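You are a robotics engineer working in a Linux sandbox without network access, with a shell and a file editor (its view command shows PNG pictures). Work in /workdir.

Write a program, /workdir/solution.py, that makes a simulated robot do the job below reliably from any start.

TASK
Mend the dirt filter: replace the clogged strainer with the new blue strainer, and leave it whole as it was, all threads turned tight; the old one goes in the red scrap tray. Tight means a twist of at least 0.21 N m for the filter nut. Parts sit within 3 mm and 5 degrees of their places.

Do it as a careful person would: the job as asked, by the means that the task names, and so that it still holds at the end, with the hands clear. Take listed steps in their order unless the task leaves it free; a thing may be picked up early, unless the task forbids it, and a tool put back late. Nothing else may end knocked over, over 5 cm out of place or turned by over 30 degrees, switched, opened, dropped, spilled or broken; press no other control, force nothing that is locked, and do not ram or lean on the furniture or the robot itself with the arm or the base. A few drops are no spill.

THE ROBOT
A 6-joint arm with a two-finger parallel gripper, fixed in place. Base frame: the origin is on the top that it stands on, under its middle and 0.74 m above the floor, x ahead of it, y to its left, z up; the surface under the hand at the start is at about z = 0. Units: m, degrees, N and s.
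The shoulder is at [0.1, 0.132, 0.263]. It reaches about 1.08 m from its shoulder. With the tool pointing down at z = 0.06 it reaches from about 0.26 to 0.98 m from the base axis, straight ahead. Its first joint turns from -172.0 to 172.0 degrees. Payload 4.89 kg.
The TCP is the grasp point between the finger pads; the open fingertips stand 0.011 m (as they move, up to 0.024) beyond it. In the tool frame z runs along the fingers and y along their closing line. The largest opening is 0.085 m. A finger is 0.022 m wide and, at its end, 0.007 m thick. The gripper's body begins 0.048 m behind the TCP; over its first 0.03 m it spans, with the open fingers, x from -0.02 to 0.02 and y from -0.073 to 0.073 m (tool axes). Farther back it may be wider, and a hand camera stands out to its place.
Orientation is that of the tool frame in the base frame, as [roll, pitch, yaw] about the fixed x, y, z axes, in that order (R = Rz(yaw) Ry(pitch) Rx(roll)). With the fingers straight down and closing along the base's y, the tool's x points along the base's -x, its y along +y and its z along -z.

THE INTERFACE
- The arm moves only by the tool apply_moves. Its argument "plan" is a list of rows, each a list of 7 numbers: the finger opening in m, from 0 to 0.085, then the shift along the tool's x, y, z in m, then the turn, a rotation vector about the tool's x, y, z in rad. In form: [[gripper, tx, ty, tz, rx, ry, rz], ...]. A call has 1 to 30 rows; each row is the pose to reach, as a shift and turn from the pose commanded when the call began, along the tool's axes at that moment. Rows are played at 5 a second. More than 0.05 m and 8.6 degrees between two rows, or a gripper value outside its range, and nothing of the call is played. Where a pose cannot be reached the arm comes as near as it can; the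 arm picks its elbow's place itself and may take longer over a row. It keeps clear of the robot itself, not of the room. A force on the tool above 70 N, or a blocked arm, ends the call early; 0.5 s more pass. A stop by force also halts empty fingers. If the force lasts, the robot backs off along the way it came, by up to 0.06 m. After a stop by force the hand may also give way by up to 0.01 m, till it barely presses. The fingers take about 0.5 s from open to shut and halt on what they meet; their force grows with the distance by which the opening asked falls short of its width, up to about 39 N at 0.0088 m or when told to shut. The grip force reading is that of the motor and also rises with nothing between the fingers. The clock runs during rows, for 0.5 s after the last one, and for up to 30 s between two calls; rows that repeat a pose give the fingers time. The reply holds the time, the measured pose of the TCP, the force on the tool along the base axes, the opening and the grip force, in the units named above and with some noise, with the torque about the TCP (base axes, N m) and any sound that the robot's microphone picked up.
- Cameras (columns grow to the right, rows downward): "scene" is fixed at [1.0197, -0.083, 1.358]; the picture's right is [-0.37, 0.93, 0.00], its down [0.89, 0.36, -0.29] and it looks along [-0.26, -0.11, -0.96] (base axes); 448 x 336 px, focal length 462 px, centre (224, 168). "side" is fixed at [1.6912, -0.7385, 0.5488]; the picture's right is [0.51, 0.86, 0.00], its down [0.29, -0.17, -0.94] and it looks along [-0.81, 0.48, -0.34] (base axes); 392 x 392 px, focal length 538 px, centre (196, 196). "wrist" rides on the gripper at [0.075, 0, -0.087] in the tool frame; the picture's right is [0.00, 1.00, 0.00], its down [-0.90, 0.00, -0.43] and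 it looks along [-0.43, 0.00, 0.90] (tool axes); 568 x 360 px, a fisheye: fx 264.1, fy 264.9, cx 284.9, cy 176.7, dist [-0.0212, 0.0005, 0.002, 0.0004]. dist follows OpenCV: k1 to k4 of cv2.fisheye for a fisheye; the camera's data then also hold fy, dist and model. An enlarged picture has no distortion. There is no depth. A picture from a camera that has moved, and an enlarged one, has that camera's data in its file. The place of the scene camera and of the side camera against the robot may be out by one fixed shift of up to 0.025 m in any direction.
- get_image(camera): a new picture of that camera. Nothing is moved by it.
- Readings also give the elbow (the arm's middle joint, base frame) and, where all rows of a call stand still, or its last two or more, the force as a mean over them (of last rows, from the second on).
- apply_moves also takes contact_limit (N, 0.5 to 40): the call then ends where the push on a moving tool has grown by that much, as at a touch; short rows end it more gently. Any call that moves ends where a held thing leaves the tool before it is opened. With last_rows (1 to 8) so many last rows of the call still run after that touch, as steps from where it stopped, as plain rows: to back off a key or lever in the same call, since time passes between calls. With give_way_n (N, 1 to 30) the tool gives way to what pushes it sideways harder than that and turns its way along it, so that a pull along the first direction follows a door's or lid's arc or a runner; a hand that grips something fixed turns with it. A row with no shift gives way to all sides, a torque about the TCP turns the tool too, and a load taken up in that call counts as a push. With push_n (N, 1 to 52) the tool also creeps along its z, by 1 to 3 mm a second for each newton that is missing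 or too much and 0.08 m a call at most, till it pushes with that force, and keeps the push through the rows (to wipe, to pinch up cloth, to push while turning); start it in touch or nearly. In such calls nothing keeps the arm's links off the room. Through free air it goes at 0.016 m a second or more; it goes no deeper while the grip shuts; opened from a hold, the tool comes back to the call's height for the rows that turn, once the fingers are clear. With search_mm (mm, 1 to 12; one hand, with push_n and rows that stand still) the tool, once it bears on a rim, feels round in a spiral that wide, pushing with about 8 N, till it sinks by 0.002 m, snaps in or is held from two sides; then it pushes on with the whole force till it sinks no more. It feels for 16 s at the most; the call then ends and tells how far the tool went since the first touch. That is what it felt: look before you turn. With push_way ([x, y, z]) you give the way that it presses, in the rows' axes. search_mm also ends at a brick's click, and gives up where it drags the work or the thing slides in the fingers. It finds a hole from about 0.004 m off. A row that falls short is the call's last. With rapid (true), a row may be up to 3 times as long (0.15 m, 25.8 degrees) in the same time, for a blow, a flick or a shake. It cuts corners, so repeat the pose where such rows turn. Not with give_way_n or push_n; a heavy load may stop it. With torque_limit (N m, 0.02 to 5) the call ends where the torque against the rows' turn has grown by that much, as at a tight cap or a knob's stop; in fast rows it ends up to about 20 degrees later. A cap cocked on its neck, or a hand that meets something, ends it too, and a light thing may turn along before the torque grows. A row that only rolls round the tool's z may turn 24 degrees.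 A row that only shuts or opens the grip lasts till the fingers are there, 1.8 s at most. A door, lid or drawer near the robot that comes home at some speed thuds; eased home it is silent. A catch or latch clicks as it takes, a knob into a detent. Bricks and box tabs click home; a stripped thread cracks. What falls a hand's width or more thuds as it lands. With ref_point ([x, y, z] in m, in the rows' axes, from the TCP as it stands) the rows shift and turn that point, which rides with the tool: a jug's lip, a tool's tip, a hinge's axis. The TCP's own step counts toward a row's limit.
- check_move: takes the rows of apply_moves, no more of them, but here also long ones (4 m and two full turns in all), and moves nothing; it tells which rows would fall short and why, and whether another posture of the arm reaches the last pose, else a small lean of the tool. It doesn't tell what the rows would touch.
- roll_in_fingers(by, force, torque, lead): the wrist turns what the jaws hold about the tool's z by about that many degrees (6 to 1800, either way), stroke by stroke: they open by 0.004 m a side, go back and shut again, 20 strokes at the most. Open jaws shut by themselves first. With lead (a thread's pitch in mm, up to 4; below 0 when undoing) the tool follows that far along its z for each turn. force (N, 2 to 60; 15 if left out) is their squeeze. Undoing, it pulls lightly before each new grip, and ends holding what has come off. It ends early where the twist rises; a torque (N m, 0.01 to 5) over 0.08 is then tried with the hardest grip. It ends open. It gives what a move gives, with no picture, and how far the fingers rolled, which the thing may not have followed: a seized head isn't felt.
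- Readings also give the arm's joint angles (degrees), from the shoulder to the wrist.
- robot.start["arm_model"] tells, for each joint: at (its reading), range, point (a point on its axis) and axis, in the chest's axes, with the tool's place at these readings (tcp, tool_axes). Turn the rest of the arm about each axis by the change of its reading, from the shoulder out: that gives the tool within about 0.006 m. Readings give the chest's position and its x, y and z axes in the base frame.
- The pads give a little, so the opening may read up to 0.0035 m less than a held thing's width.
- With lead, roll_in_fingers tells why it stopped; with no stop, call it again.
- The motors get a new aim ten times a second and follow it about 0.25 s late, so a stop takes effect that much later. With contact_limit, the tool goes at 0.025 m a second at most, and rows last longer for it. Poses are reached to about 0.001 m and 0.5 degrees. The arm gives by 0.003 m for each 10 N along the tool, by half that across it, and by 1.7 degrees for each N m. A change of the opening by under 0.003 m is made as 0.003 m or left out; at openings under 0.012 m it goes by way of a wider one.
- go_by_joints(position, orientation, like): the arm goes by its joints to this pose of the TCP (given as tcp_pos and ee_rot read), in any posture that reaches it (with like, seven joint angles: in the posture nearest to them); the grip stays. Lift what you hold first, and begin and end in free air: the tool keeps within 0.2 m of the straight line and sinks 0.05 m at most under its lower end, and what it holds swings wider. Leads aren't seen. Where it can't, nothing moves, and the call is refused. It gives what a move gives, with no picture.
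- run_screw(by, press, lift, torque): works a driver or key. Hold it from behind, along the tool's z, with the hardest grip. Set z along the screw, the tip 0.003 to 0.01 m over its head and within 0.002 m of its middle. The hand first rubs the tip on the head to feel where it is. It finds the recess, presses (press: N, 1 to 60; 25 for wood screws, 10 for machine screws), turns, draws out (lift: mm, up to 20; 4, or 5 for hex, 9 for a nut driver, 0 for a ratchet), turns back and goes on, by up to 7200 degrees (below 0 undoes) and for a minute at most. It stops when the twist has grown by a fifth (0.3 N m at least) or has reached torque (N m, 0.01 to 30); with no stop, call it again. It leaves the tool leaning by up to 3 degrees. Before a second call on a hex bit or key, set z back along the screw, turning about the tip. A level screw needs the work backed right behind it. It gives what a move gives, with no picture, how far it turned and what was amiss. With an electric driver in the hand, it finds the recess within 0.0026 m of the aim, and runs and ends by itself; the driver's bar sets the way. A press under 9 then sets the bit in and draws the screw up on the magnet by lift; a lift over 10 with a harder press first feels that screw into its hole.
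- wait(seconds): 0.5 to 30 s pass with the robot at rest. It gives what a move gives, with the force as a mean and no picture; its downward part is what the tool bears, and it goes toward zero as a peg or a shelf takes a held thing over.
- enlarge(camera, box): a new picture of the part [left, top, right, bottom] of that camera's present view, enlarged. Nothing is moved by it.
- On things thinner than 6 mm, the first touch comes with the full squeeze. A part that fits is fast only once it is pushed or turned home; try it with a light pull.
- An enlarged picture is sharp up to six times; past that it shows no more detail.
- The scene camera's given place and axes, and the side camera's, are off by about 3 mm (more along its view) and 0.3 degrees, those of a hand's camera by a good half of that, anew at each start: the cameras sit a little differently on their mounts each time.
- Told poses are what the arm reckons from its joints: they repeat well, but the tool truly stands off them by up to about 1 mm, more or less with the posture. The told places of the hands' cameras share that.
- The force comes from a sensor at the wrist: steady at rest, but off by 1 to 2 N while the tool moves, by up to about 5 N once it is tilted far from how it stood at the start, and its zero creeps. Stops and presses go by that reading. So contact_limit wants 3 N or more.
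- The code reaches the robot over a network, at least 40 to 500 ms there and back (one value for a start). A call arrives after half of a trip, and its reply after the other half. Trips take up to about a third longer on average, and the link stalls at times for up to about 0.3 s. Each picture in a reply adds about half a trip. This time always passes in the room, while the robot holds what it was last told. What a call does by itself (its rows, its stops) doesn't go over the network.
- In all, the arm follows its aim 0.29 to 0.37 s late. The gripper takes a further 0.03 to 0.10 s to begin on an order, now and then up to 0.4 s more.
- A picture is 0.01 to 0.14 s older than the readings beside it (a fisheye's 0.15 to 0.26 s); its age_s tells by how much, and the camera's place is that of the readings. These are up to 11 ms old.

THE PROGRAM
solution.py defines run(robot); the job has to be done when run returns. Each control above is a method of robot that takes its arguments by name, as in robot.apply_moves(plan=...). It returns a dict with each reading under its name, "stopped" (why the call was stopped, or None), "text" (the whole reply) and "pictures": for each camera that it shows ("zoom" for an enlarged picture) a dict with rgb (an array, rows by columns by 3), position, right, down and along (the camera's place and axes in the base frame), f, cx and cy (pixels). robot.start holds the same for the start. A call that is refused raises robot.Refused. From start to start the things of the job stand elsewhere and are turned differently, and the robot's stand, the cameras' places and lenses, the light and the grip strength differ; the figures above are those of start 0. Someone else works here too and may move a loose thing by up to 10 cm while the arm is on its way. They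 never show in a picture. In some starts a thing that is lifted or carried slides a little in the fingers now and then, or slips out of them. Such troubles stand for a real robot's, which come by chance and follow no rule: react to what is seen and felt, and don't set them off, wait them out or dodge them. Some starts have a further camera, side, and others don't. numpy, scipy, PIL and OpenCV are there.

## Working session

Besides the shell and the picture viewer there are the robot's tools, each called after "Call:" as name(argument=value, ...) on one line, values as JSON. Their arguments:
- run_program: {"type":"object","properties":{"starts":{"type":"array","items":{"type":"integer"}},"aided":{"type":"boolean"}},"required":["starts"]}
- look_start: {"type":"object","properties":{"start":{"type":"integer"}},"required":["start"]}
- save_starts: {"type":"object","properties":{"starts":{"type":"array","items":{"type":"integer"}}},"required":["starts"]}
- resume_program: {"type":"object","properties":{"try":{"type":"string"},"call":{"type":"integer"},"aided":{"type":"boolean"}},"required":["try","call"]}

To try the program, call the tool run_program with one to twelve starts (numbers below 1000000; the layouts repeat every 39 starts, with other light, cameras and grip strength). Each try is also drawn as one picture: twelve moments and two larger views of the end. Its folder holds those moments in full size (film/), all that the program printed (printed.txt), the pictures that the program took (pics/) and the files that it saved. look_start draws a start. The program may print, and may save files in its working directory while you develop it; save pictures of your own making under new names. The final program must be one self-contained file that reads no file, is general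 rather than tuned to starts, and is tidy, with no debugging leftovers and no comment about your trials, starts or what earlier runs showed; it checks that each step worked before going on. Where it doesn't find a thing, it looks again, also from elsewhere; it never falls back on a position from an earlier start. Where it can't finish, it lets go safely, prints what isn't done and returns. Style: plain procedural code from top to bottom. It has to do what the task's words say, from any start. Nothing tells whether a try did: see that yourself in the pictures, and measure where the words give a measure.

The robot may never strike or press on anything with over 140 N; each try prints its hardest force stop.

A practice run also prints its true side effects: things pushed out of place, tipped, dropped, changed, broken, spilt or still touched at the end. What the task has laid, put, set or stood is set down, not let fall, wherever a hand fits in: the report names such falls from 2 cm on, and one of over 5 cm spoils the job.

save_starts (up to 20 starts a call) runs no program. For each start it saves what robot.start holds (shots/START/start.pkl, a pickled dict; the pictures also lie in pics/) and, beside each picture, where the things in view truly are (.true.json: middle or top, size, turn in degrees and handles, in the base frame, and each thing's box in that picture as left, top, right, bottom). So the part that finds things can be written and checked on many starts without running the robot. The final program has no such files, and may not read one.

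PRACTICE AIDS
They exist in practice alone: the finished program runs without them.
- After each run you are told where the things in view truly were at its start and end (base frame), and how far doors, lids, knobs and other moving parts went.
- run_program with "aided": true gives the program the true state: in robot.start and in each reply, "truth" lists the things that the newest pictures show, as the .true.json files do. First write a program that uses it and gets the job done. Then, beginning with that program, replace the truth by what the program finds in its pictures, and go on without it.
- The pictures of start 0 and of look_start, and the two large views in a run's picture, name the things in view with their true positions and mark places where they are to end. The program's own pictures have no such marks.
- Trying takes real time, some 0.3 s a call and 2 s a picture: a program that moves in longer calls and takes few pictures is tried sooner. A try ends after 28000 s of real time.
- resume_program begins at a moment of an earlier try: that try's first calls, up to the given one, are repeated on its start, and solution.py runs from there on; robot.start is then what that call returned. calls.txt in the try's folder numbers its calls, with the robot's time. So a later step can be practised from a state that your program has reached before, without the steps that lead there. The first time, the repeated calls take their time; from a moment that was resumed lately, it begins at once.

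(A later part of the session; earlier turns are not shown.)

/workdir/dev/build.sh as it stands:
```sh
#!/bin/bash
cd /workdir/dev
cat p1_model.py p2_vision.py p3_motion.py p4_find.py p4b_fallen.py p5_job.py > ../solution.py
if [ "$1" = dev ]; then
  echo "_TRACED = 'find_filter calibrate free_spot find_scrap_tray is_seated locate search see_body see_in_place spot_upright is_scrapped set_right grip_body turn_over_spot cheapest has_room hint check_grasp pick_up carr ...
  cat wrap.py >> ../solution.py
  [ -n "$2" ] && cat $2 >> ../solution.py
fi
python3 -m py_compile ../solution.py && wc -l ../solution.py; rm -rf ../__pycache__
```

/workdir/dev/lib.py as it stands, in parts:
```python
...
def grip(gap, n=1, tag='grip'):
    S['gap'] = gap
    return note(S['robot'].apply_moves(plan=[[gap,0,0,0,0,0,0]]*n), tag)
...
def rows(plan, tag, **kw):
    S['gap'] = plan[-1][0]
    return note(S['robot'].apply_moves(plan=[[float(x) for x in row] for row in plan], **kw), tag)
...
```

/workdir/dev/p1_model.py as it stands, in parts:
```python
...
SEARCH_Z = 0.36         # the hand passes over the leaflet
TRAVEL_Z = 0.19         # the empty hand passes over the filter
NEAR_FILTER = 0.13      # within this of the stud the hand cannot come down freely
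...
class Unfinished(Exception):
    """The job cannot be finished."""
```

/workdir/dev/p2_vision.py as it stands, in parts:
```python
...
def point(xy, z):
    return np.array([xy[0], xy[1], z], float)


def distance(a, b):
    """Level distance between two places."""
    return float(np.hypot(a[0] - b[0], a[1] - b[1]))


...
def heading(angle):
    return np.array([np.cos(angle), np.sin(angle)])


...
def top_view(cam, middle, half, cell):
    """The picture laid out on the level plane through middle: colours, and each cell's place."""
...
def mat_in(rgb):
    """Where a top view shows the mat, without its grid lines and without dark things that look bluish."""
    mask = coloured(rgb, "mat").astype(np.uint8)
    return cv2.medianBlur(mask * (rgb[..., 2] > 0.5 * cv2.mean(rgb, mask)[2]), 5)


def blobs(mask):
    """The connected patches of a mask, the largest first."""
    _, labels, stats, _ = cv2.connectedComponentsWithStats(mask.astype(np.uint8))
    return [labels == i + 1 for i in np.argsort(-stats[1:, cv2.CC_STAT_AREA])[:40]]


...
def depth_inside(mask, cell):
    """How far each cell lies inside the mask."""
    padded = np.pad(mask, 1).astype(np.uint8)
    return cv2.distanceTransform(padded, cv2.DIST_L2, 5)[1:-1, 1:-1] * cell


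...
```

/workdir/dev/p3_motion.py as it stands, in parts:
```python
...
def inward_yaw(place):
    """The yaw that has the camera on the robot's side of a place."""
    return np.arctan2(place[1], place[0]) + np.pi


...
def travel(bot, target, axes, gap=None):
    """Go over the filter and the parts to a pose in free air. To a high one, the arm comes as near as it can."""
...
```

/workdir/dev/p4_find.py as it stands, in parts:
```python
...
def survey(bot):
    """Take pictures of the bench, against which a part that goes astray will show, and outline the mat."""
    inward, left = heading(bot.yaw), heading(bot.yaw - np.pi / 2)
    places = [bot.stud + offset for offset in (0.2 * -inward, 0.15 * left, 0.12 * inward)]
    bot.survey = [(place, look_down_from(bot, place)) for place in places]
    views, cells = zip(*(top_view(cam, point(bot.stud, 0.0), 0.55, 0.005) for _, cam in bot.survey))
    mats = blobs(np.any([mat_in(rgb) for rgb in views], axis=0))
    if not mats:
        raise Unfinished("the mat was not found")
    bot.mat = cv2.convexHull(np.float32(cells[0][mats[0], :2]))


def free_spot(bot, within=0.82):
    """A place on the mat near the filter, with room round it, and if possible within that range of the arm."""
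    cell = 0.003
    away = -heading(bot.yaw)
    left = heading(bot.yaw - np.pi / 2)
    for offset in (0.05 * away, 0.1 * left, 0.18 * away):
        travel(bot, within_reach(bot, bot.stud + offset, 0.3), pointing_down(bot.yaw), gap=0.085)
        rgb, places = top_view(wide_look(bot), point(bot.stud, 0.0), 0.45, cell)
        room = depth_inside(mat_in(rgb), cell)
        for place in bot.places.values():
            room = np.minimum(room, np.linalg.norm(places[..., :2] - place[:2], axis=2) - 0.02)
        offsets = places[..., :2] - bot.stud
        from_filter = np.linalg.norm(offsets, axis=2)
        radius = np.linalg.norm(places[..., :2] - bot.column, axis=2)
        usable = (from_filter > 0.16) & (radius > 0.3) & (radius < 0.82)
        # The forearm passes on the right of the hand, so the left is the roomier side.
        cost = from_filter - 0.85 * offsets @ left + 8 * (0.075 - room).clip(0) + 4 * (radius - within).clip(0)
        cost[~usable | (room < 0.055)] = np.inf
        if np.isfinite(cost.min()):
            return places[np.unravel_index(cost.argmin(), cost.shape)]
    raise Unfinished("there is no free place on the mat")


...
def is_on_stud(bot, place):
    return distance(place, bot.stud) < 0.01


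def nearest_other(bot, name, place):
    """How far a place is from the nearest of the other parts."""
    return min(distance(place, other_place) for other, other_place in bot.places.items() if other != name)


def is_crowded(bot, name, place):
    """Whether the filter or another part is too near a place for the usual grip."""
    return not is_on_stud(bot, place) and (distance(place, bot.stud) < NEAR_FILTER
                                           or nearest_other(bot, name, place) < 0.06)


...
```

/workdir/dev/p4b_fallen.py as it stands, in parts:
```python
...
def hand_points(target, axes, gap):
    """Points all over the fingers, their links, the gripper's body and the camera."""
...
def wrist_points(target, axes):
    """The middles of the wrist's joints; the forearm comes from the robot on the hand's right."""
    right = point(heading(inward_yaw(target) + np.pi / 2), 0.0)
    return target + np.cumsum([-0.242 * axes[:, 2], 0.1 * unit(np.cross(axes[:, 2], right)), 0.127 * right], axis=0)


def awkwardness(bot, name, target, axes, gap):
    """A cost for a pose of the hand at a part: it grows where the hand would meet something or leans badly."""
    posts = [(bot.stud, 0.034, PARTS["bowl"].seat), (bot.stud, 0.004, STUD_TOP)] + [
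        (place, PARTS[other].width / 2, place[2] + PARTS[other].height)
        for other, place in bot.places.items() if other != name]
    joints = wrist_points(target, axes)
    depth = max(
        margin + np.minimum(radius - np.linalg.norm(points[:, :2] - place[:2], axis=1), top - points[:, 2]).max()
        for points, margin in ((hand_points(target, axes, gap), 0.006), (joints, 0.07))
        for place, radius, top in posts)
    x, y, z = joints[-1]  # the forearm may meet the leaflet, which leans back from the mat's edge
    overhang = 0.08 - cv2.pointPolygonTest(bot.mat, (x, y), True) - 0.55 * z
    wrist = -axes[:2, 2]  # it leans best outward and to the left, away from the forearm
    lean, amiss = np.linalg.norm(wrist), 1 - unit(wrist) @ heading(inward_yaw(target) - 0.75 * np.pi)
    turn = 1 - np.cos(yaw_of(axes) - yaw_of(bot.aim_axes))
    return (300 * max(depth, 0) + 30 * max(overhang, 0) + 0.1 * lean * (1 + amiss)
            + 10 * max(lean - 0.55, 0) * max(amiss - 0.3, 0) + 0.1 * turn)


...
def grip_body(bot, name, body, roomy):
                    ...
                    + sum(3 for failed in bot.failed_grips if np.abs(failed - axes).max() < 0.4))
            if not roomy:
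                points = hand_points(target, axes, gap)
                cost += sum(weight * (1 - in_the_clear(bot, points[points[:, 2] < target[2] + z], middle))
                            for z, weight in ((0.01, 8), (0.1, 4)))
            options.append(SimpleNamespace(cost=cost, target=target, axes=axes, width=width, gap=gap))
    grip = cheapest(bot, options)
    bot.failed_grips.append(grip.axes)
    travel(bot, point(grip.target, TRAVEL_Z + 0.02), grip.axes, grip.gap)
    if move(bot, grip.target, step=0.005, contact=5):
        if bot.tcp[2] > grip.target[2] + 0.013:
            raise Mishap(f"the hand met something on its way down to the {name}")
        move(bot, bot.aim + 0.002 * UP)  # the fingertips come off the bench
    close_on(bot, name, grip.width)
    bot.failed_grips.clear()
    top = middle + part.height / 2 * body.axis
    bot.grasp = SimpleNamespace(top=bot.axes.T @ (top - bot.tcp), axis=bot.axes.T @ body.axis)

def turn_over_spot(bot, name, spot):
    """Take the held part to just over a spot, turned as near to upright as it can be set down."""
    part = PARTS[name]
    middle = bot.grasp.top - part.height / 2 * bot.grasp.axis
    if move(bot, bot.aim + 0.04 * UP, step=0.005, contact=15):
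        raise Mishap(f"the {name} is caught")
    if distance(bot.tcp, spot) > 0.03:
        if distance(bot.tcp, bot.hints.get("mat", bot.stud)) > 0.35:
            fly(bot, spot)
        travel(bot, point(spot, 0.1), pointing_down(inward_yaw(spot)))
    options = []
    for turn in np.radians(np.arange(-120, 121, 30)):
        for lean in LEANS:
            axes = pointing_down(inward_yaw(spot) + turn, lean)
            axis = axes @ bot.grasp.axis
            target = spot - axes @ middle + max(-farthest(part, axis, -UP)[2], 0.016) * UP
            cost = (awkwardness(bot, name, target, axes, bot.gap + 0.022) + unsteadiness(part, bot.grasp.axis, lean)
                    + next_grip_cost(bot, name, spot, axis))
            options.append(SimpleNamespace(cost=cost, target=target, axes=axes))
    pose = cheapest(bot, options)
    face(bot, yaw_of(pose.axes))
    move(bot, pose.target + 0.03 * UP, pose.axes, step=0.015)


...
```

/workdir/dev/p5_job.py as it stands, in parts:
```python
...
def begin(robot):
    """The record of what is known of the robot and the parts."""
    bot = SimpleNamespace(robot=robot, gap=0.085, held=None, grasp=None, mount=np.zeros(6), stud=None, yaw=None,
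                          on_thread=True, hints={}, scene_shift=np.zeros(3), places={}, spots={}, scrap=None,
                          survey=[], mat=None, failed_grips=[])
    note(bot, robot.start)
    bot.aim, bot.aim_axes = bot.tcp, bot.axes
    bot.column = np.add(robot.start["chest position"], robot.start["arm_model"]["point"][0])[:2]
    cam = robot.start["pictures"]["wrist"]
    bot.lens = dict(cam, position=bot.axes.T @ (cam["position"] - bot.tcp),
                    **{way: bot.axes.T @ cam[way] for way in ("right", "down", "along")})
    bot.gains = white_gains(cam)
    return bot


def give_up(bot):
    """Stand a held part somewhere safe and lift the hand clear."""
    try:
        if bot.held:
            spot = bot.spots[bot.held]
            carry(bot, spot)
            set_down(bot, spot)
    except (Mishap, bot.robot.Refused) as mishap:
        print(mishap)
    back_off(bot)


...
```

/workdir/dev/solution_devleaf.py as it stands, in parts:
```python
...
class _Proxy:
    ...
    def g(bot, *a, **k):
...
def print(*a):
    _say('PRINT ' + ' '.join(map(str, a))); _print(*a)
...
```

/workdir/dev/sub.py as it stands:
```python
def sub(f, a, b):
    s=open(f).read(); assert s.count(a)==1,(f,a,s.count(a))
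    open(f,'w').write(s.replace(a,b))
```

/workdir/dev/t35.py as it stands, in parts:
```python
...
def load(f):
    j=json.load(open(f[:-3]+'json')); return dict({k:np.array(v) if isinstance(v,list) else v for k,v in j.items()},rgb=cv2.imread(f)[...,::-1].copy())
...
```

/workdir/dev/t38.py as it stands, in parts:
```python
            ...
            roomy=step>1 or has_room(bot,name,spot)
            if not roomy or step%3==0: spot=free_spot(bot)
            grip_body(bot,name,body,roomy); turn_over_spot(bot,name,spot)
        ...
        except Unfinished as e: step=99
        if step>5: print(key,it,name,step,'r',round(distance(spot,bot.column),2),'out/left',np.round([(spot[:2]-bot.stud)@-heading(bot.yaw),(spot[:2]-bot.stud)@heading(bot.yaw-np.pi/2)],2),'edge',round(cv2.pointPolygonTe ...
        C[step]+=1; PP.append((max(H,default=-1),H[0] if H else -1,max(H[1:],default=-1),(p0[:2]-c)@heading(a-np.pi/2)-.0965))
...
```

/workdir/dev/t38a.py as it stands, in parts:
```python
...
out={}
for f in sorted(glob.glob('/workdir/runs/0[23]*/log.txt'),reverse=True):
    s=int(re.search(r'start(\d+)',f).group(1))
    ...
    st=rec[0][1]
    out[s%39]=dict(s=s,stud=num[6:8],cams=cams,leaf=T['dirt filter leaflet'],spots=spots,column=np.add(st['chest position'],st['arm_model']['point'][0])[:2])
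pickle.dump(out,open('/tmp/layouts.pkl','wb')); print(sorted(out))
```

```bash
cd /workdir/dev && sed -i "s/leaf=T\['dirt filter leaflet'\],/leaf=T['dirt filter leaflet'],T=T,/; s#runs/0\[23\]\*#runs/0[234]*#" t38a.py && python t38a.py && cat > t40.py <<'E'
import sys,pickle,numpy as np,cv2
src=''.join(open(f).read() for f in 'p1_model.py p2_vision.py p3_motion.py p4_find.py p4b_fallen.py p5_job.py'.split())
G={}; exec(src,G); globals().update(G)
Ls=pickle.load(open('/tmp/layouts.pkl','rb'))
print(list(Ls[min(Ls)]['T']))
for key,L in sorted(Ls.items()):
    bot=SimpleNamespace(column=L['column'],stud=L['stud'],yaw=inward_yaw(L['stud']),hints={},gap=0.085)
    it_=iter(L['cams']); G['look_down_from']=lambda *a:next(it_)
    survey(bot)
    mid,(w,h),ang=cv2.minAreaRect(bot.mat)
    n=heading(np.radians(ang+(90 if w>h else 0))); right=heading(bot.yaw+np.pi/2); n=n*np.sign(n@right)
    off=np.array(mid)@n+min(w,h)/2
    c=np.array(L['leaf']['centre'][:2]); a=np.radians(L['leaf']['yaw']); foot=c+.0965*heading(a-np.pi/2)
    P=lambda p: round(float(np.array(p[:2])@n-off),3)
    T=L['T']; g=lambda k: P(T[k].get('centre',T[k].get('top'))) if k in T else None
    print(key,L['s'],'size',round(max(w,h),2),round(min(w,h),2),'n.right',round(n@right,2),'ang',round(np.degrees(np.arccos(np.clip(-n@heading(a-np.pi/2),-1,1))),1),'foot',P(foot-.21*heading(a)),P(foot+.21*heading(a)),'along',round((foot-mid)@heading(a),2),'stud',P(L['stud']),'spots',[P(s) for s in L['spots']],'scrap',g('scrap'),[ (k[:6],g(k)) for k in T if 'spare' in k or 'new' in k])
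E
python t40.py
```

```text
[0, 1, 2, 3, 4, 5, 6, 7, 8, 9, 10, 11, 12, 13, 14, 15, 16, 17, 18, 19, 20, 21, 22, 23, 24, 25, 26, 27, 28, 29, 33, 37]
['filter head', 'blue strainer', 'filter bowl', 'seal collar', 'filter nut', 'clogged strainer', 'scrap', 'spares tray', 'red scrap tray', 'ring magnet', 'dirt filter leaflet']
0 195 size 0.52 0.42 n.right 0.8 ang 5.8 foot 0.079 0.037 along 0.16 stud -0.206 spots [-0.331, -0.346, -0.365, -0.294] scrap -0.153 [('spares', -0.109)]
1 196 size 0.52 0.42 n.right 0.86 ang 14.4 foot -0.004 0.101 along 0.28 stud -0.117 spots [-0.251, -0.344, -0.285, -0.244] scrap -0.152 [('spares', -0.11)]
2 197 size 0.52 0.42 n.right 0.71 ang 7.9 foot -0.006 0.052 along 0.15 stud -0.188 spots [-0.333, -0.344, -0.296, -0.199] scrap -0.152 [('spares', -0.096)]
3 198 size 0.52 0.42 n.right 0.88 ang 1.8 foot 0.043 0.03 along 0.04 stud -0.12 spots [-0.263, -0.346, -0.276, -0.217] scrap -0.151 [('spares', -0.111)]
4 199 size 0.52 0.42 n.right 0.93 ang 6.2 foot 0.078 0.032 along -0.01 stud -0.127 spots [-0.278, -0.345, -0.242, -0.346] scrap -0.153 [('spares', -0.088)]
5 200 size 0.52 0.42 n.right 0.76 ang 12.9 foot 0.105 0.011 along 0.01 stud -0.159 spots [-0.307, -0.32, -0.285, -0.199] scrap -0.151 [('spares', -0.092)]
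6 6 size 0.52 0.42 n.right 0.75 ang 6.1 foot 0.036 0.081 along 0.22 stud -0.2 spots [-0.354, -0.344, -0.275, -0.124] scrap -0.151 [('spares', -0.081)]
7 7 size 0.52 0.42 n.right 0.79 ang 0.2 foot 0.013 0.014 along 0.14 stud -0.168 spots [-0.326, -0.319, -0.262, -0.164] scrap -0.151 [('spares', -0.09)]
8 47 size 0.52 0.42 n.right 0.79 ang 0.1 foot 0.066 0.067 along 0.11 stud -0.173 spots [-0.328, -0.326, -0.277, -0.189] scrap -0.151 [('spares', -0.098)]
9 204 size 0.52 0.42 n.right 0.82 ang 2.0 foot 0.059 0.074 along 0.07 stud -0.127 spots [-0.257, -0.344, -0.286, -0.255] scrap -0.156 [('spares', -0.104)]
10 205 size 0.52 0.42 n.right 0.83 ang 9.2 foot 0.093 0.026 along 0.15 stud -0.142 spots [-0.277, -0.308, -0.272, -0.357] scrap -0.154 [('spares', -0.107)]
11 206 size 0.52 0.42 n.right 0.82 ang 4.5 foot 0.046 0.013 along 0.13 stud -0.186 spots [-0.333, -0.345, -0.306, -0.223] scrap -0.155 [('spares', -0.088)]
12 207 size 0.52 0.42 n.right 0.98 ang 10.8 foot -0.007 0.072 along 0.31 stud -0.145 spots [-0.302, -0.344, -0.344, -0.249] scrap -0.15 [('spares', -0.088)]
13 208 size 0.52 0.42 n.right 0.85 ang 7.5 foot 0.009 0.064 along 0.1 stud -0.121 spots [-0.259, -0.344, -0.278, -0.278] scrap -0.153 [('spares', -0.103)]
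14 209 size 0.52 0.42 n.right 0.77 ang 11.0 foot 0.088 0.008 along 0.03 stud -0.187 spots [-0.342, -0.34, -0.34, -0.281] scrap -0.15 [('spares', -0.095)]
15 171 size 0.52 0.42 n.right 0.92 ang 6.0 foot -0.007 0.037 along 0.12 stud -0.144 spots [-0.293, -0.347, -0.231, -0.346] scrap -0.152 [('spares', -0.082)]
16 211 size 0.52 0.42 n.right 0.77 ang 12.2 foot 0.014 0.103 along 0.13 stud -0.207 spots [-0.348, -0.346, -0.282, -0.141] scrap -0.152 [('spares', -0.094)]
17 212 size 0.52 0.42 n.right 0.73 ang 12.0 foot 0.08 -0.007 along 0.13 stud -0.187 spots [-0.342, -0.34, -0.285, -0.235] scrap -0.152 [('spares', -0.087)]
18 213 size 0.52 0.42 n.right 0.94 ang 9.6 foot 0.03 0.1 along 0.27 stud -0.126 spots [-0.277, -0.344, -0.218, -0.218] scrap -0.15 [('spares', -0.089)]
19 214 size 0.52 0.42 n.right 0.78 ang 12.5 foot -0.009 0.081 along 0.13 stud -0.19 spots [-0.317, -0.342, -0.342, -0.282] scrap -0.153 [('spares', -0.096)]
20 137 size 0.52 0.42 n.right 0.92 ang 2.8 foot 0.024 0.003 along 0.22 stud -0.147 spots [-0.296, -0.342, -0.238, -0.341] scrap -0.149 [('spares', -0.106)]
21 216 size 0.52 0.42 n.right 0.78 ang 1.0 foot 0.073 0.066 along 0.05 stud -0.205 spots [-0.343, -0.343, -0.271, -0.08] scrap -0.149 [('spares', -0.094)]
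22 139 size 0.52 0.42 n.right 0.74 ang 1.8 foot 0.056 0.068 along 0.18 stud -0.186 spots [-0.331, -0.345, -0.303, -0.226] scrap -0.152 [('spares', -0.1)]
23 62 size 0.52 0.42 n.right 0.82 ang 4.8 foot 0.056 0.02 along 0.06 stud -0.137 spots [-0.295, -0.295, -0.286, -0.286] scrap -0.151 [('spares', -0.104)]
24 141 size 0.52 0.42 n.right 0.86 ang 0.5 foot 0.016 0.012 along 0.07 stud -0.16 spots [-0.296, -0.321, -0.29, -0.367] scrap -0.154 [('spares', -0.103)]
25 142 size 0.51 0.42 n.right 0.89 ang 4.0 foot 0.047 0.018 along 0.11 stud -0.175 spots [-0.313, -0.337, -0.301, -0.211] scrap -0.146 [('spares', -0.076)]
26 143 size 0.52 0.42 n.right 0.81 ang 13.4 foot 0.003 0.1 along 0.27 stud -0.136 spots [-0.291, -0.289, -0.345, -0.248] scrap -0.152 [('spares', -0.102)]
27 144 size 0.52 0.42 n.right 0.83 ang 7.8 foot 0.108 0.051 along 0.05 stud -0.144 spots [-0.276, -0.306, -0.358, -0.277] scrap -0.153 [('spares', -0.103)]
28 145 size 0.52 0.42 n.right 0.87 ang 7.2 foot -0.001 0.052 along 0.25 stud -0.131 spots [-0.269, -0.292, -0.261, -0.351] scrap -0.15 [('spares', -0.106)]
29 29 size 0.52 0.42 n.right 0.9 ang 6.8 foot 0.044 -0.006 along 0.01 stud -0.114 spots [-0.261, -0.345, -0.269, -0.353] scrap -0.151 [('spares', -0.099)]
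33 33 size 0.52 0.42 n.right 0.7 ang 9.0 foot 0.06 -0.005 along 0.07 stud -0.17 spots [-0.326, -0.321, -0.261, -0.107] scrap -0.156 [('spares', -0.093)]
37 37 size 0.62 0.58 n.right 0.59 ang 97.2 foot -0.194 -0.611 along 0.07 stud -0.464 spots [-0.505, -0.41, -0.456, -0.456] scrap -0.049 [('spares', -0.656)]
```

```bash
cd /workdir/dev && cat > t41.py <<'E'
import sys,pickle,numpy as np,cv2
src=''.join(open(f).read() for f in 'p1_model.py p2_vision.py p3_motion.py p4_find.py p4b_fallen.py p5_job.py'.split())
G={}; exec(src,G); globals().update(G)
Ls=pickle.load(open('/tmp/layouts.pkl','rb'))
L=Ls[37]; rows=[[],[]]
for cam in L['cams'][:3]:
    rgb,pl=top_view(cam,point(L['stud'],0),0.55,0.005)
    rows[0].append(rgb); rows[1].append(np.dstack([mat_in(rgb)*255]*3))
im=np.vstack([np.hstack(r) for r in rows]); cv2.imwrite('/tmp/m37.png',cv2.resize(im,None,fx=1.6,fy=1.6)[...,::-1])
E
python t41.py
```

```text
(no output)
```

View /tmp/m37.png

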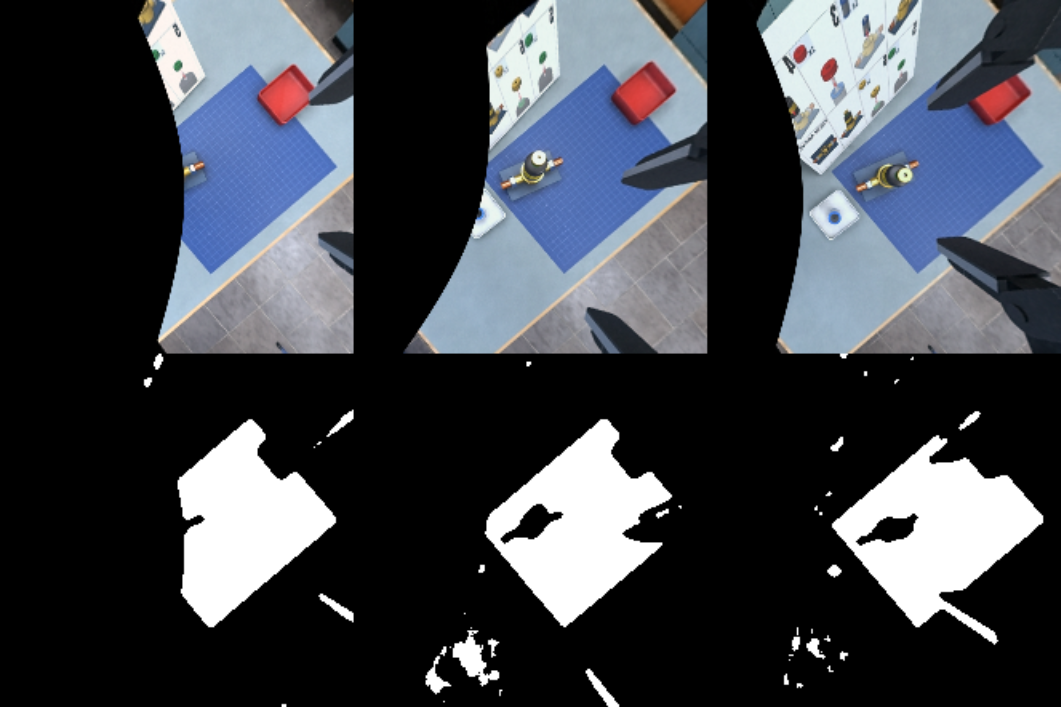

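```bash
cd /workdir/dev && python - <<'E'
from sub import sub
sub('p4_find.py','''    """Take pictures of the bench, against which a part that goes astray will show, and outline the mat."""
''','''    """Take pictures of the bench, against which a part that goes astray will show, and find the mat's edge."""
''')
sub('p4_find.py','''    mats = blobs(np.any([mat_in(rgb) for rgb in views], axis=0))
    if not mats:
        raise Unfinished("the mat was not found")
    bot.mat = cv2.convexHull(np.float32(cells[0][mats[0], :2]))
''','''    trim = 0.03
    mats = blobs(depth_inside(np.any([mat_in(rgb) for rgb in views], axis=0), 0.005) > trim)
    if not mats:
        raise Unfinished("the mat was not found")
    middle, sides, angle = cv2.minAreaRect(np.float32(cells[0][mats[0], :2]))
    outward = heading(np.radians(angle + 90 * (sides[0] > sides[1])))
    outward *= -np.sign(outward @ left)
    bot.edge = SimpleNamespace(place=middle + (min(sides) / 2 + trim) * outward, outward=outward)


def past_the_edge(bot, points):
    """How far points lie beyond the mat's long edge on the right, along which the leaflet stands."""
    return (points[..., :2] - bot.edge.place) @ bot.edge.outward
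''')
sub('p4_find.py','''        usable = (from_filter > 0.16) & (radius > 0.3) & (radius < 0.82)
''','''        usable = (from_filter > 0.16) & (radius > 0.3) & (radius < 0.82) & (past_the_edge(bot, places) < -0.12)
''')
sub('p4_find.py','''    """Whether the filter or another part is too near a place for the usual grip."""
    return not is_on_stud(bot, place) and (distance(place, bot.stud) < NEAR_FILTER
                                           or nearest_other(bot, name, place) < 0.06)
''','''    """Whether the filter, another part or the leaflet is too near a place for the usual grip."""
    return not is_on_stud(bot, place) and (
        distance(place, bot.stud) < NEAR_FILTER or nearest_other(bot, name, place) < 0.06
        or past_the_edge(bot, place) > -0.05)
''')
sub('p4b_fallen.py','''    joints = wrist_points(target, axes)
    depth = max(
        margin + np.minimum(radius - np.linalg.norm(points[:, :2] - place[:2], axis=1), top - points[:, 2]).max()
        for points, margin in ((hand_points(target, axes, gap), 0.006), (joints, 0.07))
        for place, radius, top in posts)
    x, y, z = joints[-1]  # the forearm may meet the leaflet, which leans back from the mat's edge
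    overhang = 0.08 - cv2.pointPolygonTest(bot.mat, (x, y), True) - 0.55 * z
''','''    shapes = [(hand_points(target, axes, gap), 0.006), (wrist_points(target, axes), 0.07)]
    depth = max(
        margin + np.minimum(radius - np.linalg.norm(points[:, :2] - place[:2], axis=1), top - points[:, 2]).max()
        for points, margin in shapes for place, radius, top in posts)
    leaflet = max(past_the_edge(bot, target), -0.01)  # it leans back from there, unless the part lies behind it
    overhang = (leaflet < 0.1) * max(
        margin + (past_the_edge(bot, points) - leaflet - 0.55 * points[:, 2]).max() for points, margin in shapes)
''')
sub('p4b_fallen.py','''    travel(bot, point(grip.target, TRAVEL_Z + 0.02), grip.axes, grip.gap)
''','''    over = SEARCH_Z if past_the_edge(bot, middle) > 0 else TRAVEL_Z + 0.02
    travel(bot, point(grip.target, over), grip.axes, grip.gap)
''')
sub('p4b_fallen.py','''        if distance(bot.tcp, bot.hints.get("mat", bot.stud)) > 0.35:
''','''        if past_the_edge(bot, bot.tcp) > 0:
''')
sub('p5_job.py','survey=[], mat=None,','survey=[], edge=None,')
E
cat p1_model.py p2_vision.py p3_motion.py p4_find.py p4b_fallen.py p5_job.py > /tmp/cand.py
cat > t40.py <<'E'
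import sys,pickle,numpy as np,cv2
G={}; exec(open('/tmp/cand.py').read(),G); globals().update(G)
Ls=pickle.load(open('/tmp/layouts.pkl','rb'))
for key,L in sorted(Ls.items()):
    bot=SimpleNamespace(column=L['column'],stud=L['stud'],yaw=inward_yaw(L['stud']),hints={},gap=0.085)
    it_=iter(L['cams']); G['look_down_from']=lambda *a:next(it_)
    survey(bot)
    c=np.array(L['leaf']['centre'][:2]); a=np.radians(L['leaf']['yaw']); foot=c+.0965*heading(a-np.pi/2)
    P=lambda p: round(float(past_the_edge(bot,np.array(p[:2]))),3)
    T=L['T']; g=lambda k: P(T[k].get('centre',T[k].get('top'))) if k in T else None
    print(key,L['s'],np.round(bot.edge.outward,2),'foot',P(foot-.21*heading(a)),P(foot+.21*heading(a)),'stud',P(L['stud']),'scrap',g('scrap'),'blue',g('blue strainer'))
E
python t40.py; sed -i 's/round(cv2.pointPolygonTest(bot.mat,tuple(spot\[:2\]),True),2)/round(past_the_edge(bot,spot),2)/; s/if not roomy or step%3==0:/if not roomy or is_crowded(bot,name,spot) or step%3==0:/' t38.py; timeout 560 python t38.py /tmp/cand.py
```

```text
0 195 [-0.72 -0.69] foot 0.078 0.035 stud -0.208 scrap -0.155 blue -0.111
1 196 [-0.63 -0.77] foot -0.005 0.1 stud -0.118 scrap -0.153 blue -0.111
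2 197 [-0.72 -0.7 ] foot -0.007 0.05 stud -0.19 scrap -0.153 blue -0.098
3 198 [-0.78 -0.62] foot 0.042 0.029 stud -0.121 scrap -0.153 blue -0.111
4 199 [-0.69 -0.72] foot 0.076 0.03 stud -0.128 scrap -0.155 blue -0.09
5 200 [-0.64 -0.76] foot 0.105 0.011 stud -0.16 scrap -0.152 blue -0.092
6 6 [-0.66 -0.75] foot 0.035 0.079 stud -0.201 scrap -0.152 blue -0.082
7 7 [ 0.79 -0.62] foot 0.012 0.013 stud -0.169 scrap -0.152 blue -0.091
8 47 [-0.64 -0.76] foot 0.065 0.065 stud -0.174 scrap -0.152 blue -0.099
9 204 [-0.71 -0.71] foot 0.058 0.072 stud -0.129 scrap -0.158 blue -0.106
10 205 [-0.63 -0.78] foot 0.092 0.025 stud -0.143 scrap -0.155 blue -0.108
11 206 [-0.7  -0.71] foot 0.044 0.011 stud -0.188 scrap -0.157 blue -0.09
12 207 [-0.74 -0.67] foot -0.008 0.07 stud -0.146 scrap -0.152 blue -0.09
13 208 [-0.75 -0.66] foot 0.008 0.062 stud -0.123 scrap -0.154 blue -0.104
14 209 [-0.71 -0.71] foot 0.087 0.006 stud -0.189 scrap -0.151 blue -0.097
15 171 [-0.68 -0.73] foot -0.008 0.036 stud -0.146 scrap -0.153 blue -0.083
16 211 [-1.    0.04] foot 0.014 0.103 stud -0.207 scrap -0.152 blue -0.094
17 212 [-0.74 -0.67] foot 0.079 -0.009 stud -0.189 scrap -0.153 blue -0.09
18 213 [-0.1 -1. ] foot 0.03 0.1 stud -0.127 scrap -0.15 blue -0.089
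19 214 [-0.77 -0.64] foot -0.01 0.08 stud -0.191 scrap -0.154 blue -0.098
20 137 [-0.62 -0.79] foot 0.022 0.002 stud -0.149 scrap -0.15 blue -0.107
21 216 [-0.71 -0.71] foot 0.071 0.064 stud -0.207 scrap -0.15 blue -0.095
22 139 [-0.76 -0.64] foot 0.054 0.068 stud -0.186 scrap -0.154 blue -0.1
23 62 [-0.62 -0.79] foot 0.055 0.019 stud -0.138 scrap -0.152 blue -0.106
24 141 [-0.65 -0.76] foot 0.014 0.011 stud -0.161 scrap -0.155 blue -0.104
25 142 [-1.  0.] foot 0.047 0.018 stud -0.175 scrap -0.146 blue -0.076
26 143 [ 0.76 -0.65] foot 0.002 0.099 stud -0.137 scrap -0.153 blue -0.104
27 144 [-1.    0.07] foot 0.108 0.051 stud -0.144 scrap -0.153 blue -0.103
28 145 [-0.68 -0.73] foot -0.002 0.051 stud -0.132 scrap -0.152 blue -0.108
29 29 [-1.    0.04] foot 0.044 -0.006 stud -0.114 scrap -0.151 blue -0.099
33 33 [-0.79 -0.62] foot 0.059 -0.006 stud -0.171 scrap -0.157 blue -0.094
37 37 [-0.64 -0.76] foot 0.056 0.006 stud -0.123 scrap -0.157 blue -0.113
7 9 ring magnet 6 r 0.65 out/left [ 0.1  -0.13] edge -0.13 other 0.136 True [(0.3, 120, -30), (1.23, 120, -30), (0.3, 120, -30), (0.24, 0, 45)]
21 4 clogged strainer 6 r 0.71 out/left [ 0.08 -0.15] edge -0.14 other 0.081 True [(0.32, 120, -30), (1.23, 120, -30), (0.31, 120, -30), (0.33, 59, 45)]
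25 3 ring magnet 6 r 0.72 out/left [ 0.13 -0.13] edge -0.12 other 0.191 True [(0.29, 90, -30), (1.25, 120, -30), (0.3, 120, -30), (0.17, 59, 55)]
['/tmp/cand.py'] 576 [(1, 364), (2, 194), (3, 14), (4, 1), (6, 3)]
  any [1, 0, 0]
  first grip [1, 0, 0]
  later [0, 0, 0]
[]
```

```bash
cd /workdir/dev && python - <<'E'
from sub import sub
sub('p5_job.py','''            spot = bot.spots[bot.held]
''','''            spot = {**bot.places, **bot.spots}[bot.held]
''')
E
./build.sh dev x_leaf.py
```

```text
1525 ../solution.py
```

Call:
run_program(starts=[214,206,37,197,171,33,29,141,137,142,143,145], aided=true)

```text
start 214: the program ran to its end; ended at 568 s after 402 calls; force stops 0; side effects: none; picture: runs/042_start214/film.png
truly, at the start (base frame, m): filter head middle [0.611, -0.127, 0.066], turned 116.0 degrees; blue strainer middle [0.362, 0.027, 0.027], turned 148.0 degrees; filter bowl middle [0.611, -0.127, 0.08], turned 116.0 degrees; seal collar middle [0.611, -0.127, 0.118], turned 116.0 degrees; filter nut middle [0.611, -0.127, 0.131], turned 116.0 degrees; scrap top [0.806, -0.422, 0.004], turned 130.0 degrees; dirt filter leaflet middle [0.38, -0.351, 0.133], turned 142.0 degrees
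truly, at the end (base frame, m): filter head middle [0.611, -0.127, 0.066], turned 116.0 degrees; blue strainer middle [0.362, 0.027, 0.027], turned 148.0 degrees; ring magnet middle [0.767, -0.169, 0.006], turned 173.0 degrees; filter bowl middle [0.761, -0.068, 0.034], turned 116.0 degrees; seal collar middle [0.587, -0.375, 0.005], turned -41.0 degrees; filter nut middle [0.647, 0.028, 0.008], turned 11.0 degrees; clogged strainer middle [0.631, -0.288, 0.018], turned 150.0 degrees; scrap top [0.806, -0.422, 0.004], turned 130.0 degrees; spares tray middle [0.362, 0.027, 0.007], turned 148.0 degrees
test: seal collar toppled near the leaflet; trying again
test: ring magnet toppled near the leaflet; trying again
test: clogged strainer toppled near the leaflet; trying again
Not done: scrapping the clogged strainer, and all that comes after it (the clogged strainer was not found).

start 206: the program ran to its end; ended at 743 s after 497 calls; force stops 0; side effects: none; picture: runs/042_start206/film.png
truly, at the start (base frame, m): filter head middle [0.612, -0.099, 0.066], turned 158.0 degrees; blue strainer middle [0.357, 0.012, 0.027], turned 123.0 degrees; filter bowl middle [0.612, -0.099, 0.08], turned 158.0 degrees; seal collar middle [0.612, -0.099, 0.118], turned 158.0 degrees; filter nut middle [0.612, -0.099, 0.131], turned 158.0 degrees; scrap top [0.866, -0.394, 0.004], turned 136.0 degrees; spares tray middle [0.357, 0.012, 0.007], turned 123.0 degrees
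truly, at the end (base frame, m): filter head middle [0.612, -0.099, 0.066], turned 158.0 degrees; blue strainer middle [0.613, -0.099, 0.069], turned 124.0 degrees; filter bowl middle [0.612, -0.099, 0.08], turned 157.0 degrees; seal collar middle [0.612, -0.099, 0.118], turned -171.0 degrees; filter nut middle [0.612, -0.099, 0.131], turned -169.0 degrees; clogged strainer middle [0.864, -0.392, 0.027], turned -115.0 degrees; scrap top [0.867, -0.394, 0.004], turned 136.0 degrees; dirt filter leaflet middle [0.365, -0.295, 0.133], turned 131.0 degrees
test: seal collar toppled near the leaflet; trying again
test: ring magnet toppled near the leaflet; trying again
test: clogged strainer toppled near the leaflet; trying again
Done: the blue strainer is in, the nut is tight and the clogged strainer is in the scrap tray.

start 37: the program ran to its end; ended at 775 s after 559 calls; force stops 0; side effects: none; picture: runs/042_start37/film.png
truly, at the start (base frame, m): filter head middle [0.437, -0.028, 0.066], turned 157.0 degrees; blue strainer middle [0.283, 0.088, 0.027], turned 142.0 degrees; filter bowl middle [0.437, -0.028, 0.08], turned 157.0 degrees; seal collar middle [0.437, -0.028, 0.118], turned 157.0 degrees; filter nut middle [0.437, -0.028, 0.131], turned 157.0 degrees; scrap top [0.775, -0.27, 0.004], turned 140.0 degrees; dirt filter leaflet middle [0.314, -0.252, 0.133], turned 133.0 degrees; red scrap tray middle [0.775, -0.27, 0.015], turned 140.0 degrees
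truly, at the end (base frame, m): 
test: nut toppled near the leaflet; trying again
test: bowl toppled near the leaflet; trying again
Not done: taking off the bowl, and all that comes after it (the bowl was not found).

start 197: the program ran to its end; ended at 971 s after 564 calls; force stops 0; side effects: none; picture: runs/042_start197/film.png
truly, at the start (base frame, m): filter head middle [0.571, -0.015, 0.066], turned 111.0 degrees; blue strainer middle [0.35, 0.082, 0.027], turned 126.0 degrees; filter bowl middle [0.571, -0.015, 0.08], turned 111.0 degrees; seal collar middle [0.571, -0.015, 0.118], turned 111.0 degrees; filter nut middle [0.571, -0.015, 0.131], turned 111.0 degrees; scrap top [0.815, -0.318, 0.004], turned 134.0 degrees; dirt filter leaflet middle [0.356, -0.233, 0.133], turned 142.0 degrees
truly, at the end (base frame, m): filter head middle [0.571, -0.015, 0.066], turned 111.0 degrees; blue strainer middle [0.572, -0.014, 0.069], turned 127.0 degrees; filter bowl middle [0.571, -0.015, 0.08], turned 105.0 degrees; seal collar middle [0.571, -0.014, 0.118], turned 111.0 degrees; filter nut middle [0.571, -0.015, 0.131], turned -32.0 degrees; clogged strainer middle [0.813, -0.318, 0.027], turned 5.0 degrees; scrap top [0.815, -0.318, 0.004], turned 134.0 degrees; dirt filter leaflet middle [0.356, -0.233, 0.133], turned 142.0 degrees; spares tray middle [0.35, 0.082, 0.007], turned 126.0 degrees
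the nut slipped out of the fingers; trying again
the nut slipped out of the fingers; trying again
the bowl slipped out of the fingers; trying again
the bowl slipped out of the fingers; trying again
test: clogged strainer toppled near the leaflet; trying again
Done: the blue strainer is in, the nut is tight and the clogged strainer is in the scrap tray.

start 171: the program ran to its end; ended at 1242 s after 741 calls; force stops 0; side effects: none; picture: runs/042_start171/film.png
truly, at the start (base frame, m): filter head middle [0.23, -0.523, 0.066], turned 116.0 degrees; blue strainer middle [0.019, -0.411, 0.027], turned 137.0 degrees; filter bowl middle [0.23, -0.523, 0.08], turned 116.0 degrees; seal collar middle [0.23, -0.523, 0.118], turned 116.0 degrees; filter nut middle [0.23, -0.523, 0.131], turned 116.0 degrees; scrap top [0.505, -0.769, 0.004], turned 137.0 degrees
truly, at the end (base frame, m): filter head middle [0.23, -0.523, 0.066], turned 116.0 degrees; blue strainer middle [0.23, -0.523, 0.069], turned 137.0 degrees; filter bowl middle [0.23, -0.522, 0.08], turned -164.0 degrees; seal collar middle [0.23, -0.523, 0.118], turned 136.0 degrees; filter nut middle [0.23, -0.523, 0.131], turned -140.0 degrees; clogged strainer middle [0.518, -0.775, 0.027], turned -149.0 degrees; scrap top [0.52, -0.777, 0.004], turned 137.0 degrees; dirt filter leaflet middle [0.062, -0.715, 0.133], turned 143.0 degrees; spares tray middle [0.019, -0.411, 0.007], turned 137.0 degrees
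the nut slipped out of the fingers; trying again
the nut slipped out of the fingers; trying again
test: bowl toppled near the leaflet; trying again
test: clogged strainer toppled near the leaflet; trying again
the clogged strainer slipped out of the fingers; trying again
Done: the blue strainer is in, the nut is tight and the clogged strainer is in the scrap tray.

start 33: the program ran to its end; ended at 940 s after 538 calls; force stops 0; side effects: none; picture: runs/042_start33/film.png
truly, at the start (base frame, m): filter head middle [0.504, -0.056, 0.066], turned 131.0 degrees; blue strainer middle [0.326, 0.046, 0.027], turned 115.0 degrees; filter bowl middle [0.504, -0.056, 0.08], turned 131.0 degrees; seal collar middle [0.504, -0.056, 0.118], turned 131.0 degrees; filter nut middle [0.504, -0.056, 0.131], turned 131.0 degrees; scrap top [0.75, -0.394, 0.004], turned 128.0 degrees; dirt filter leaflet middle [0.288, -0.256, 0.133], turned 119.0 degrees; red scrap tray middle [0.75, -0.394, 0.015], turned 128.0 degrees
truly, at the end (base frame, m): filter head middle [0.504, -0.056, 0.066], turned 131.0 degrees; blue strainer middle [0.505, -0.056, 0.069], turned 114.0 degrees; filter bowl middle [0.505, -0.056, 0.08], turned 84.0 degrees; seal collar middle [0.505, -0.056, 0.118], turned 142.0 degrees; filter nut middle [0.504, -0.056, 0.131], turned -91.0 degrees; clogged strainer middle [0.748, -0.393, 0.027], turned 116.0 degrees; scrap top [0.75, -0.394, 0.004], turned 128.0 degrees; dirt filter leaflet middle [0.288, -0.256, 0.133], turned 119.0 degrees; spares tray middle [0.326, 0.046, 0.007], turned 115.0 degrees
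test: nut toppled near the leaflet; trying again
test: bowl toppled near the leaflet; trying again
test: clogged strainer toppled near the leaflet; trying again
Done: the blue strainer is in, the nut is tight and the clogged strainer is in the scrap tray.

start 29: the program ran to its end; ended at 759 s after 467 calls; force stops 0; side effects: none; picture: runs/042_start29/film.png
truly, at the start (base frame, m): filter head middle [0.209, -0.493, 0.066], turned 82.0 degrees; blue strainer middle [0.204, -0.225, 0.027], turned 66.0 degrees; filter bowl middle [0.209, -0.493, 0.08], turned 82.0 degrees; seal collar middle [0.209, -0.493, 0.118], turned 82.0 degrees; filter nut middle [0.209, -0.493, 0.131], turned 82.0 degrees; scrap top [0.231, -0.864, 0.004], turned 88.0 degrees
truly, at the end (base frame, m): filter head middle [0.209, -0.493, 0.066], turned 82.0 degrees; blue strainer middle [0.209, -0.493, 0.069], turned 66.0 degrees; filter bowl middle [0.209, -0.493, 0.08], turned 82.0 degrees; seal collar middle [0.209, -0.493, 0.118], turned 157.0 degrees; filter nut middle [0.209, -0.493, 0.131], turned 130.0 degrees; clogged strainer middle [0.231, -0.863, 0.027], turned -24.0 degrees; scrap top [0.231, -0.864, 0.004], turned 88.0 degrees; dirt filter leaflet middle [-0.022, -0.533, 0.133], turned 81.0 degrees; spares tray middle [0.204, -0.225, 0.007], turned 66.0 degrees
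test: seal collar toppled near the leaflet; trying again
the fingers did not close on the seal collar; trying again
test: ring magnet toppled near the leaflet; trying again
test: clogged strainer toppled near the leaflet; trying again
Done: the blue strainer is in, the nut is tight and the clogged strainer is in the scrap tray.

start 141: the program ran to its end; ended at 845 s after 516 calls; force stops 0; side effects: none; picture: runs/042_start141/film.png
truly, at the start (base frame, m): filter head middle [0.588, -0.106, 0.066], turned 162.0 degrees; blue strainer middle [0.337, 0.033, 0.027], turned 156.0 degrees; filter bowl middle [0.588, -0.106, 0.08], turned 162.0 degrees; seal collar middle [0.588, -0.106, 0.118], turned 162.0 degrees; filter nut middle [0.588, -0.106, 0.131], turned 162.0 degrees; scrap top [0.857, -0.344, 0.004], turned 140.0 degrees; dirt filter leaflet middle [0.421, -0.319, 0.133], turned 139.0 degrees; spares tray middle [0.337, 0.033, 0.007], turned 156.0 degrees
truly, at the end (base frame, m): filter head middle [0.588, -0.106, 0.066], turned 162.0 degrees; blue strainer middle [0.588, -0.107, 0.069], turned 156.0 degrees; filter bowl middle [0.588, -0.107, 0.08], turned 163.0 degrees; seal collar middle [0.588, -0.107, 0.118], turned 161.0 degrees; filter nut middle [0.588, -0.106, 0.131], turned -118.0 degrees; clogged strainer middle [0.855, -0.344, 0.027], turned 139.0 degrees; scrap top [0.857, -0.344, 0.004], turned 140.0 degrees; dirt filter leaflet middle [0.421, -0.319, 0.133], turned 139.0 degrees
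test: nut toppled near the leaflet; trying again
test: bowl toppled near the leaflet; trying again
test: clogged strainer toppled near the leaflet; trying again
Done: the blue strainer is in, the nut is tight and the clogged strainer is in the scrap tray.

start 137: the program ran to its end; ended at 730 s after 477 calls; force stops 0; side effects: none; picture: runs/042_start137/film.png
truly, at the start (base frame, m): filter head middle [0.272, -0.493, 0.066], turned 135.0 degrees; blue strainer middle [0.06, -0.379, 0.027], turned 138.0 degrees; filter bowl middle [0.272, -0.493, 0.08], turned 135.0 degrees; seal collar middle [0.272, -0.493, 0.118], turned 135.0 degrees; filter nut middle [0.272, -0.493, 0.131], turned 135.0 degrees; scrap top [0.559, -0.716, 0.004], turned 142.0 degrees
truly, at the end (base frame, m): filter head middle [0.272, -0.493, 0.066], turned 135.0 degrees; blue strainer middle [0.272, -0.492, 0.069], turned 138.0 degrees; filter bowl middle [0.272, -0.493, 0.08], turned 25.0 degrees; seal collar middle [0.272, -0.493, 0.118], turned 141.0 degrees; filter nut middle [0.272, -0.493, 0.131], turned 168.0 degrees; clogged strainer middle [0.557, -0.716, 0.027], turned 125.0 degrees; scrap top [0.559, -0.716, 0.004], turned 142.0 degrees; dirt filter leaflet middle [0.002, -0.607, 0.133], turned 139.0 degrees; spares tray middle [0.059, -0.378, 0.007], turned 137.0 degrees
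test: nut toppled near the leaflet; trying again
test: bowl toppled near the leaflet; trying again
test: clogged strainer toppled near the leaflet; trying again
Done: the blue strainer is in, the nut is tight and the clogged strainer is in the scrap tray.

start 142: the program ran to its end; ended at 965 s after 604 calls; force stops 0; side effects: none; picture: runs/042_start142/film.png
truly, at the start (base frame, m): filter head middle [0.277, -0.53, 0.066], turned 68.0 degrees; blue strainer middle [0.178, -0.258, 0.027], turned 96.0 degrees; filter bowl middle [0.277, -0.53, 0.08], turned 68.0 degrees; seal collar middle [0.277, -0.53, 0.118], turned 68.0 degrees; filter nut middle [0.277, -0.53, 0.131], turned 68.0 degrees; scrap top [0.248, -0.868, 0.004], turned 90.0 degrees; dirt filter leaflet middle [-0.027, -0.465, 0.133], turned 86.0 degrees
truly, at the end (base frame, m): filter head middle [0.277, -0.529, 0.066], turned 68.0 degrees; blue strainer middle [0.277, -0.529, 0.069], turned 97.0 degrees; filter bowl middle [0.277, -0.529, 0.08], turned 67.0 degrees; seal collar middle [0.278, -0.529, 0.118], turned 15.0 degrees; filter nut middle [0.277, -0.529, 0.131], turned 136.0 degrees; clogged strainer middle [0.248, -0.866, 0.027], turned 88.0 degrees; scrap top [0.248, -0.868, 0.004], turned 90.0 degrees; dirt filter leaflet middle [-0.027, -0.465, 0.133], turned 86.0 degrees
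test: seal collar toppled near the leaflet; trying again
test: ring magnet toppled near the leaflet; trying again
the clogged strainer slipped out of the fingers; trying again
the ring magnet slipped out of the fingers; trying again
Done: the blue strainer is in, the nut is tight and the clogged strainer is in the scrap tray.

start 143: the program ran to its end; ended at 745 s after 507 calls; force stops 0; side effects: none; picture: runs/042_start143/film.png
truly, at the start (base frame, m): filter head middle [0.041, 0.53, 0.066], turned -105.0 degrees; blue strainer middle [-0.093, 0.321, 0.027], turned -148.0 degrees; filter bowl middle [0.041, 0.53, 0.08], turned -105.0 degrees; seal collar middle [0.041, 0.53, 0.118], turned -105.0 degrees; filter nut middle [0.041, 0.53, 0.131], turned -105.0 degrees; scrap top [0.291, 0.849, 0.004], turned -130.0 degrees; dirt filter leaflet middle [0.22, 0.307, 0.133], turned -117.0 degrees
truly, at the end (base frame, m): filter head middle [0.041, 0.53, 0.066], turned -105.0 degrees; blue strainer middle [0.041, 0.531, 0.069], turned -157.0 degrees; filter bowl middle [0.041, 0.53, 0.08], turned 77.0 degrees; seal collar middle [0.042, 0.53, 0.118], turned -109.0 degrees; filter nut middle [0.041, 0.53, 0.131], turned -47.0 degrees; clogged strainer middle [0.29, 0.85, 0.027], turned -159.0 degrees; scrap top [0.291, 0.849, 0.004], turned -130.0 degrees; dirt filter leaflet middle [0.22, 0.307, 0.133], turned -117.0 degrees; spares tray middle [-0.093, 0.321, 0.007], turned -148.0 degrees
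test: nut toppled near the leaflet; trying again
test: bowl toppled near the leaflet; trying again
test: clogged strainer toppled near the leaflet; trying again
Done: the blue strainer is in, the nut is tight and the clogged strainer is in the scrap tray.

start 145: the program ran to its end; ended at 890 s after 538 calls; force stops 0; side effects: none; picture: runs/042_start145/film.png
truly, at the start (base frame, m): filter head middle [0.586, -0.148, 0.066], turned 164.0 degrees; blue strainer middle [0.376, 0.015, 0.027], turned 151.0 degrees; filter bowl middle [0.586, -0.148, 0.08], turned 164.0 degrees; seal collar middle [0.586, -0.148, 0.118], turned 164.0 degrees; filter nut middle [0.586, -0.148, 0.131], turned 164.0 degrees; scrap top [0.85, -0.37, 0.004], turned 137.0 degrees; dirt filter leaflet middle [0.314, -0.239, 0.133], turned 144.0 degrees
truly, at the end (base frame, m): filter head middle [0.585, -0.148, 0.066], turned 164.0 degrees; blue strainer middle [0.586, -0.148, 0.069], turned 146.0 degrees; filter bowl middle [0.586, -0.148, 0.08], turned 164.0 degrees; filter nut middle [0.585, -0.148, 0.131], turned -128.0 degrees; clogged strainer middle [0.849, -0.37, 0.027], turned 139.0 degrees; scrap top [0.851, -0.37, 0.004], turned 137.0 degrees; dirt filter leaflet middle [0.314, -0.239, 0.133], turned 144.0 degrees; spares tray middle [0.376, 0.016, 0.007], turned 151.0 degrees
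test: seal collar toppled near the leaflet; trying again
test: ring magnet toppled near the leaflet; trying again
test: clogged strainer toppled near the leaflet; trying again
Done: the blue strainer is in, the nut is tight and the clogged strainer is in the scrap tray.
```

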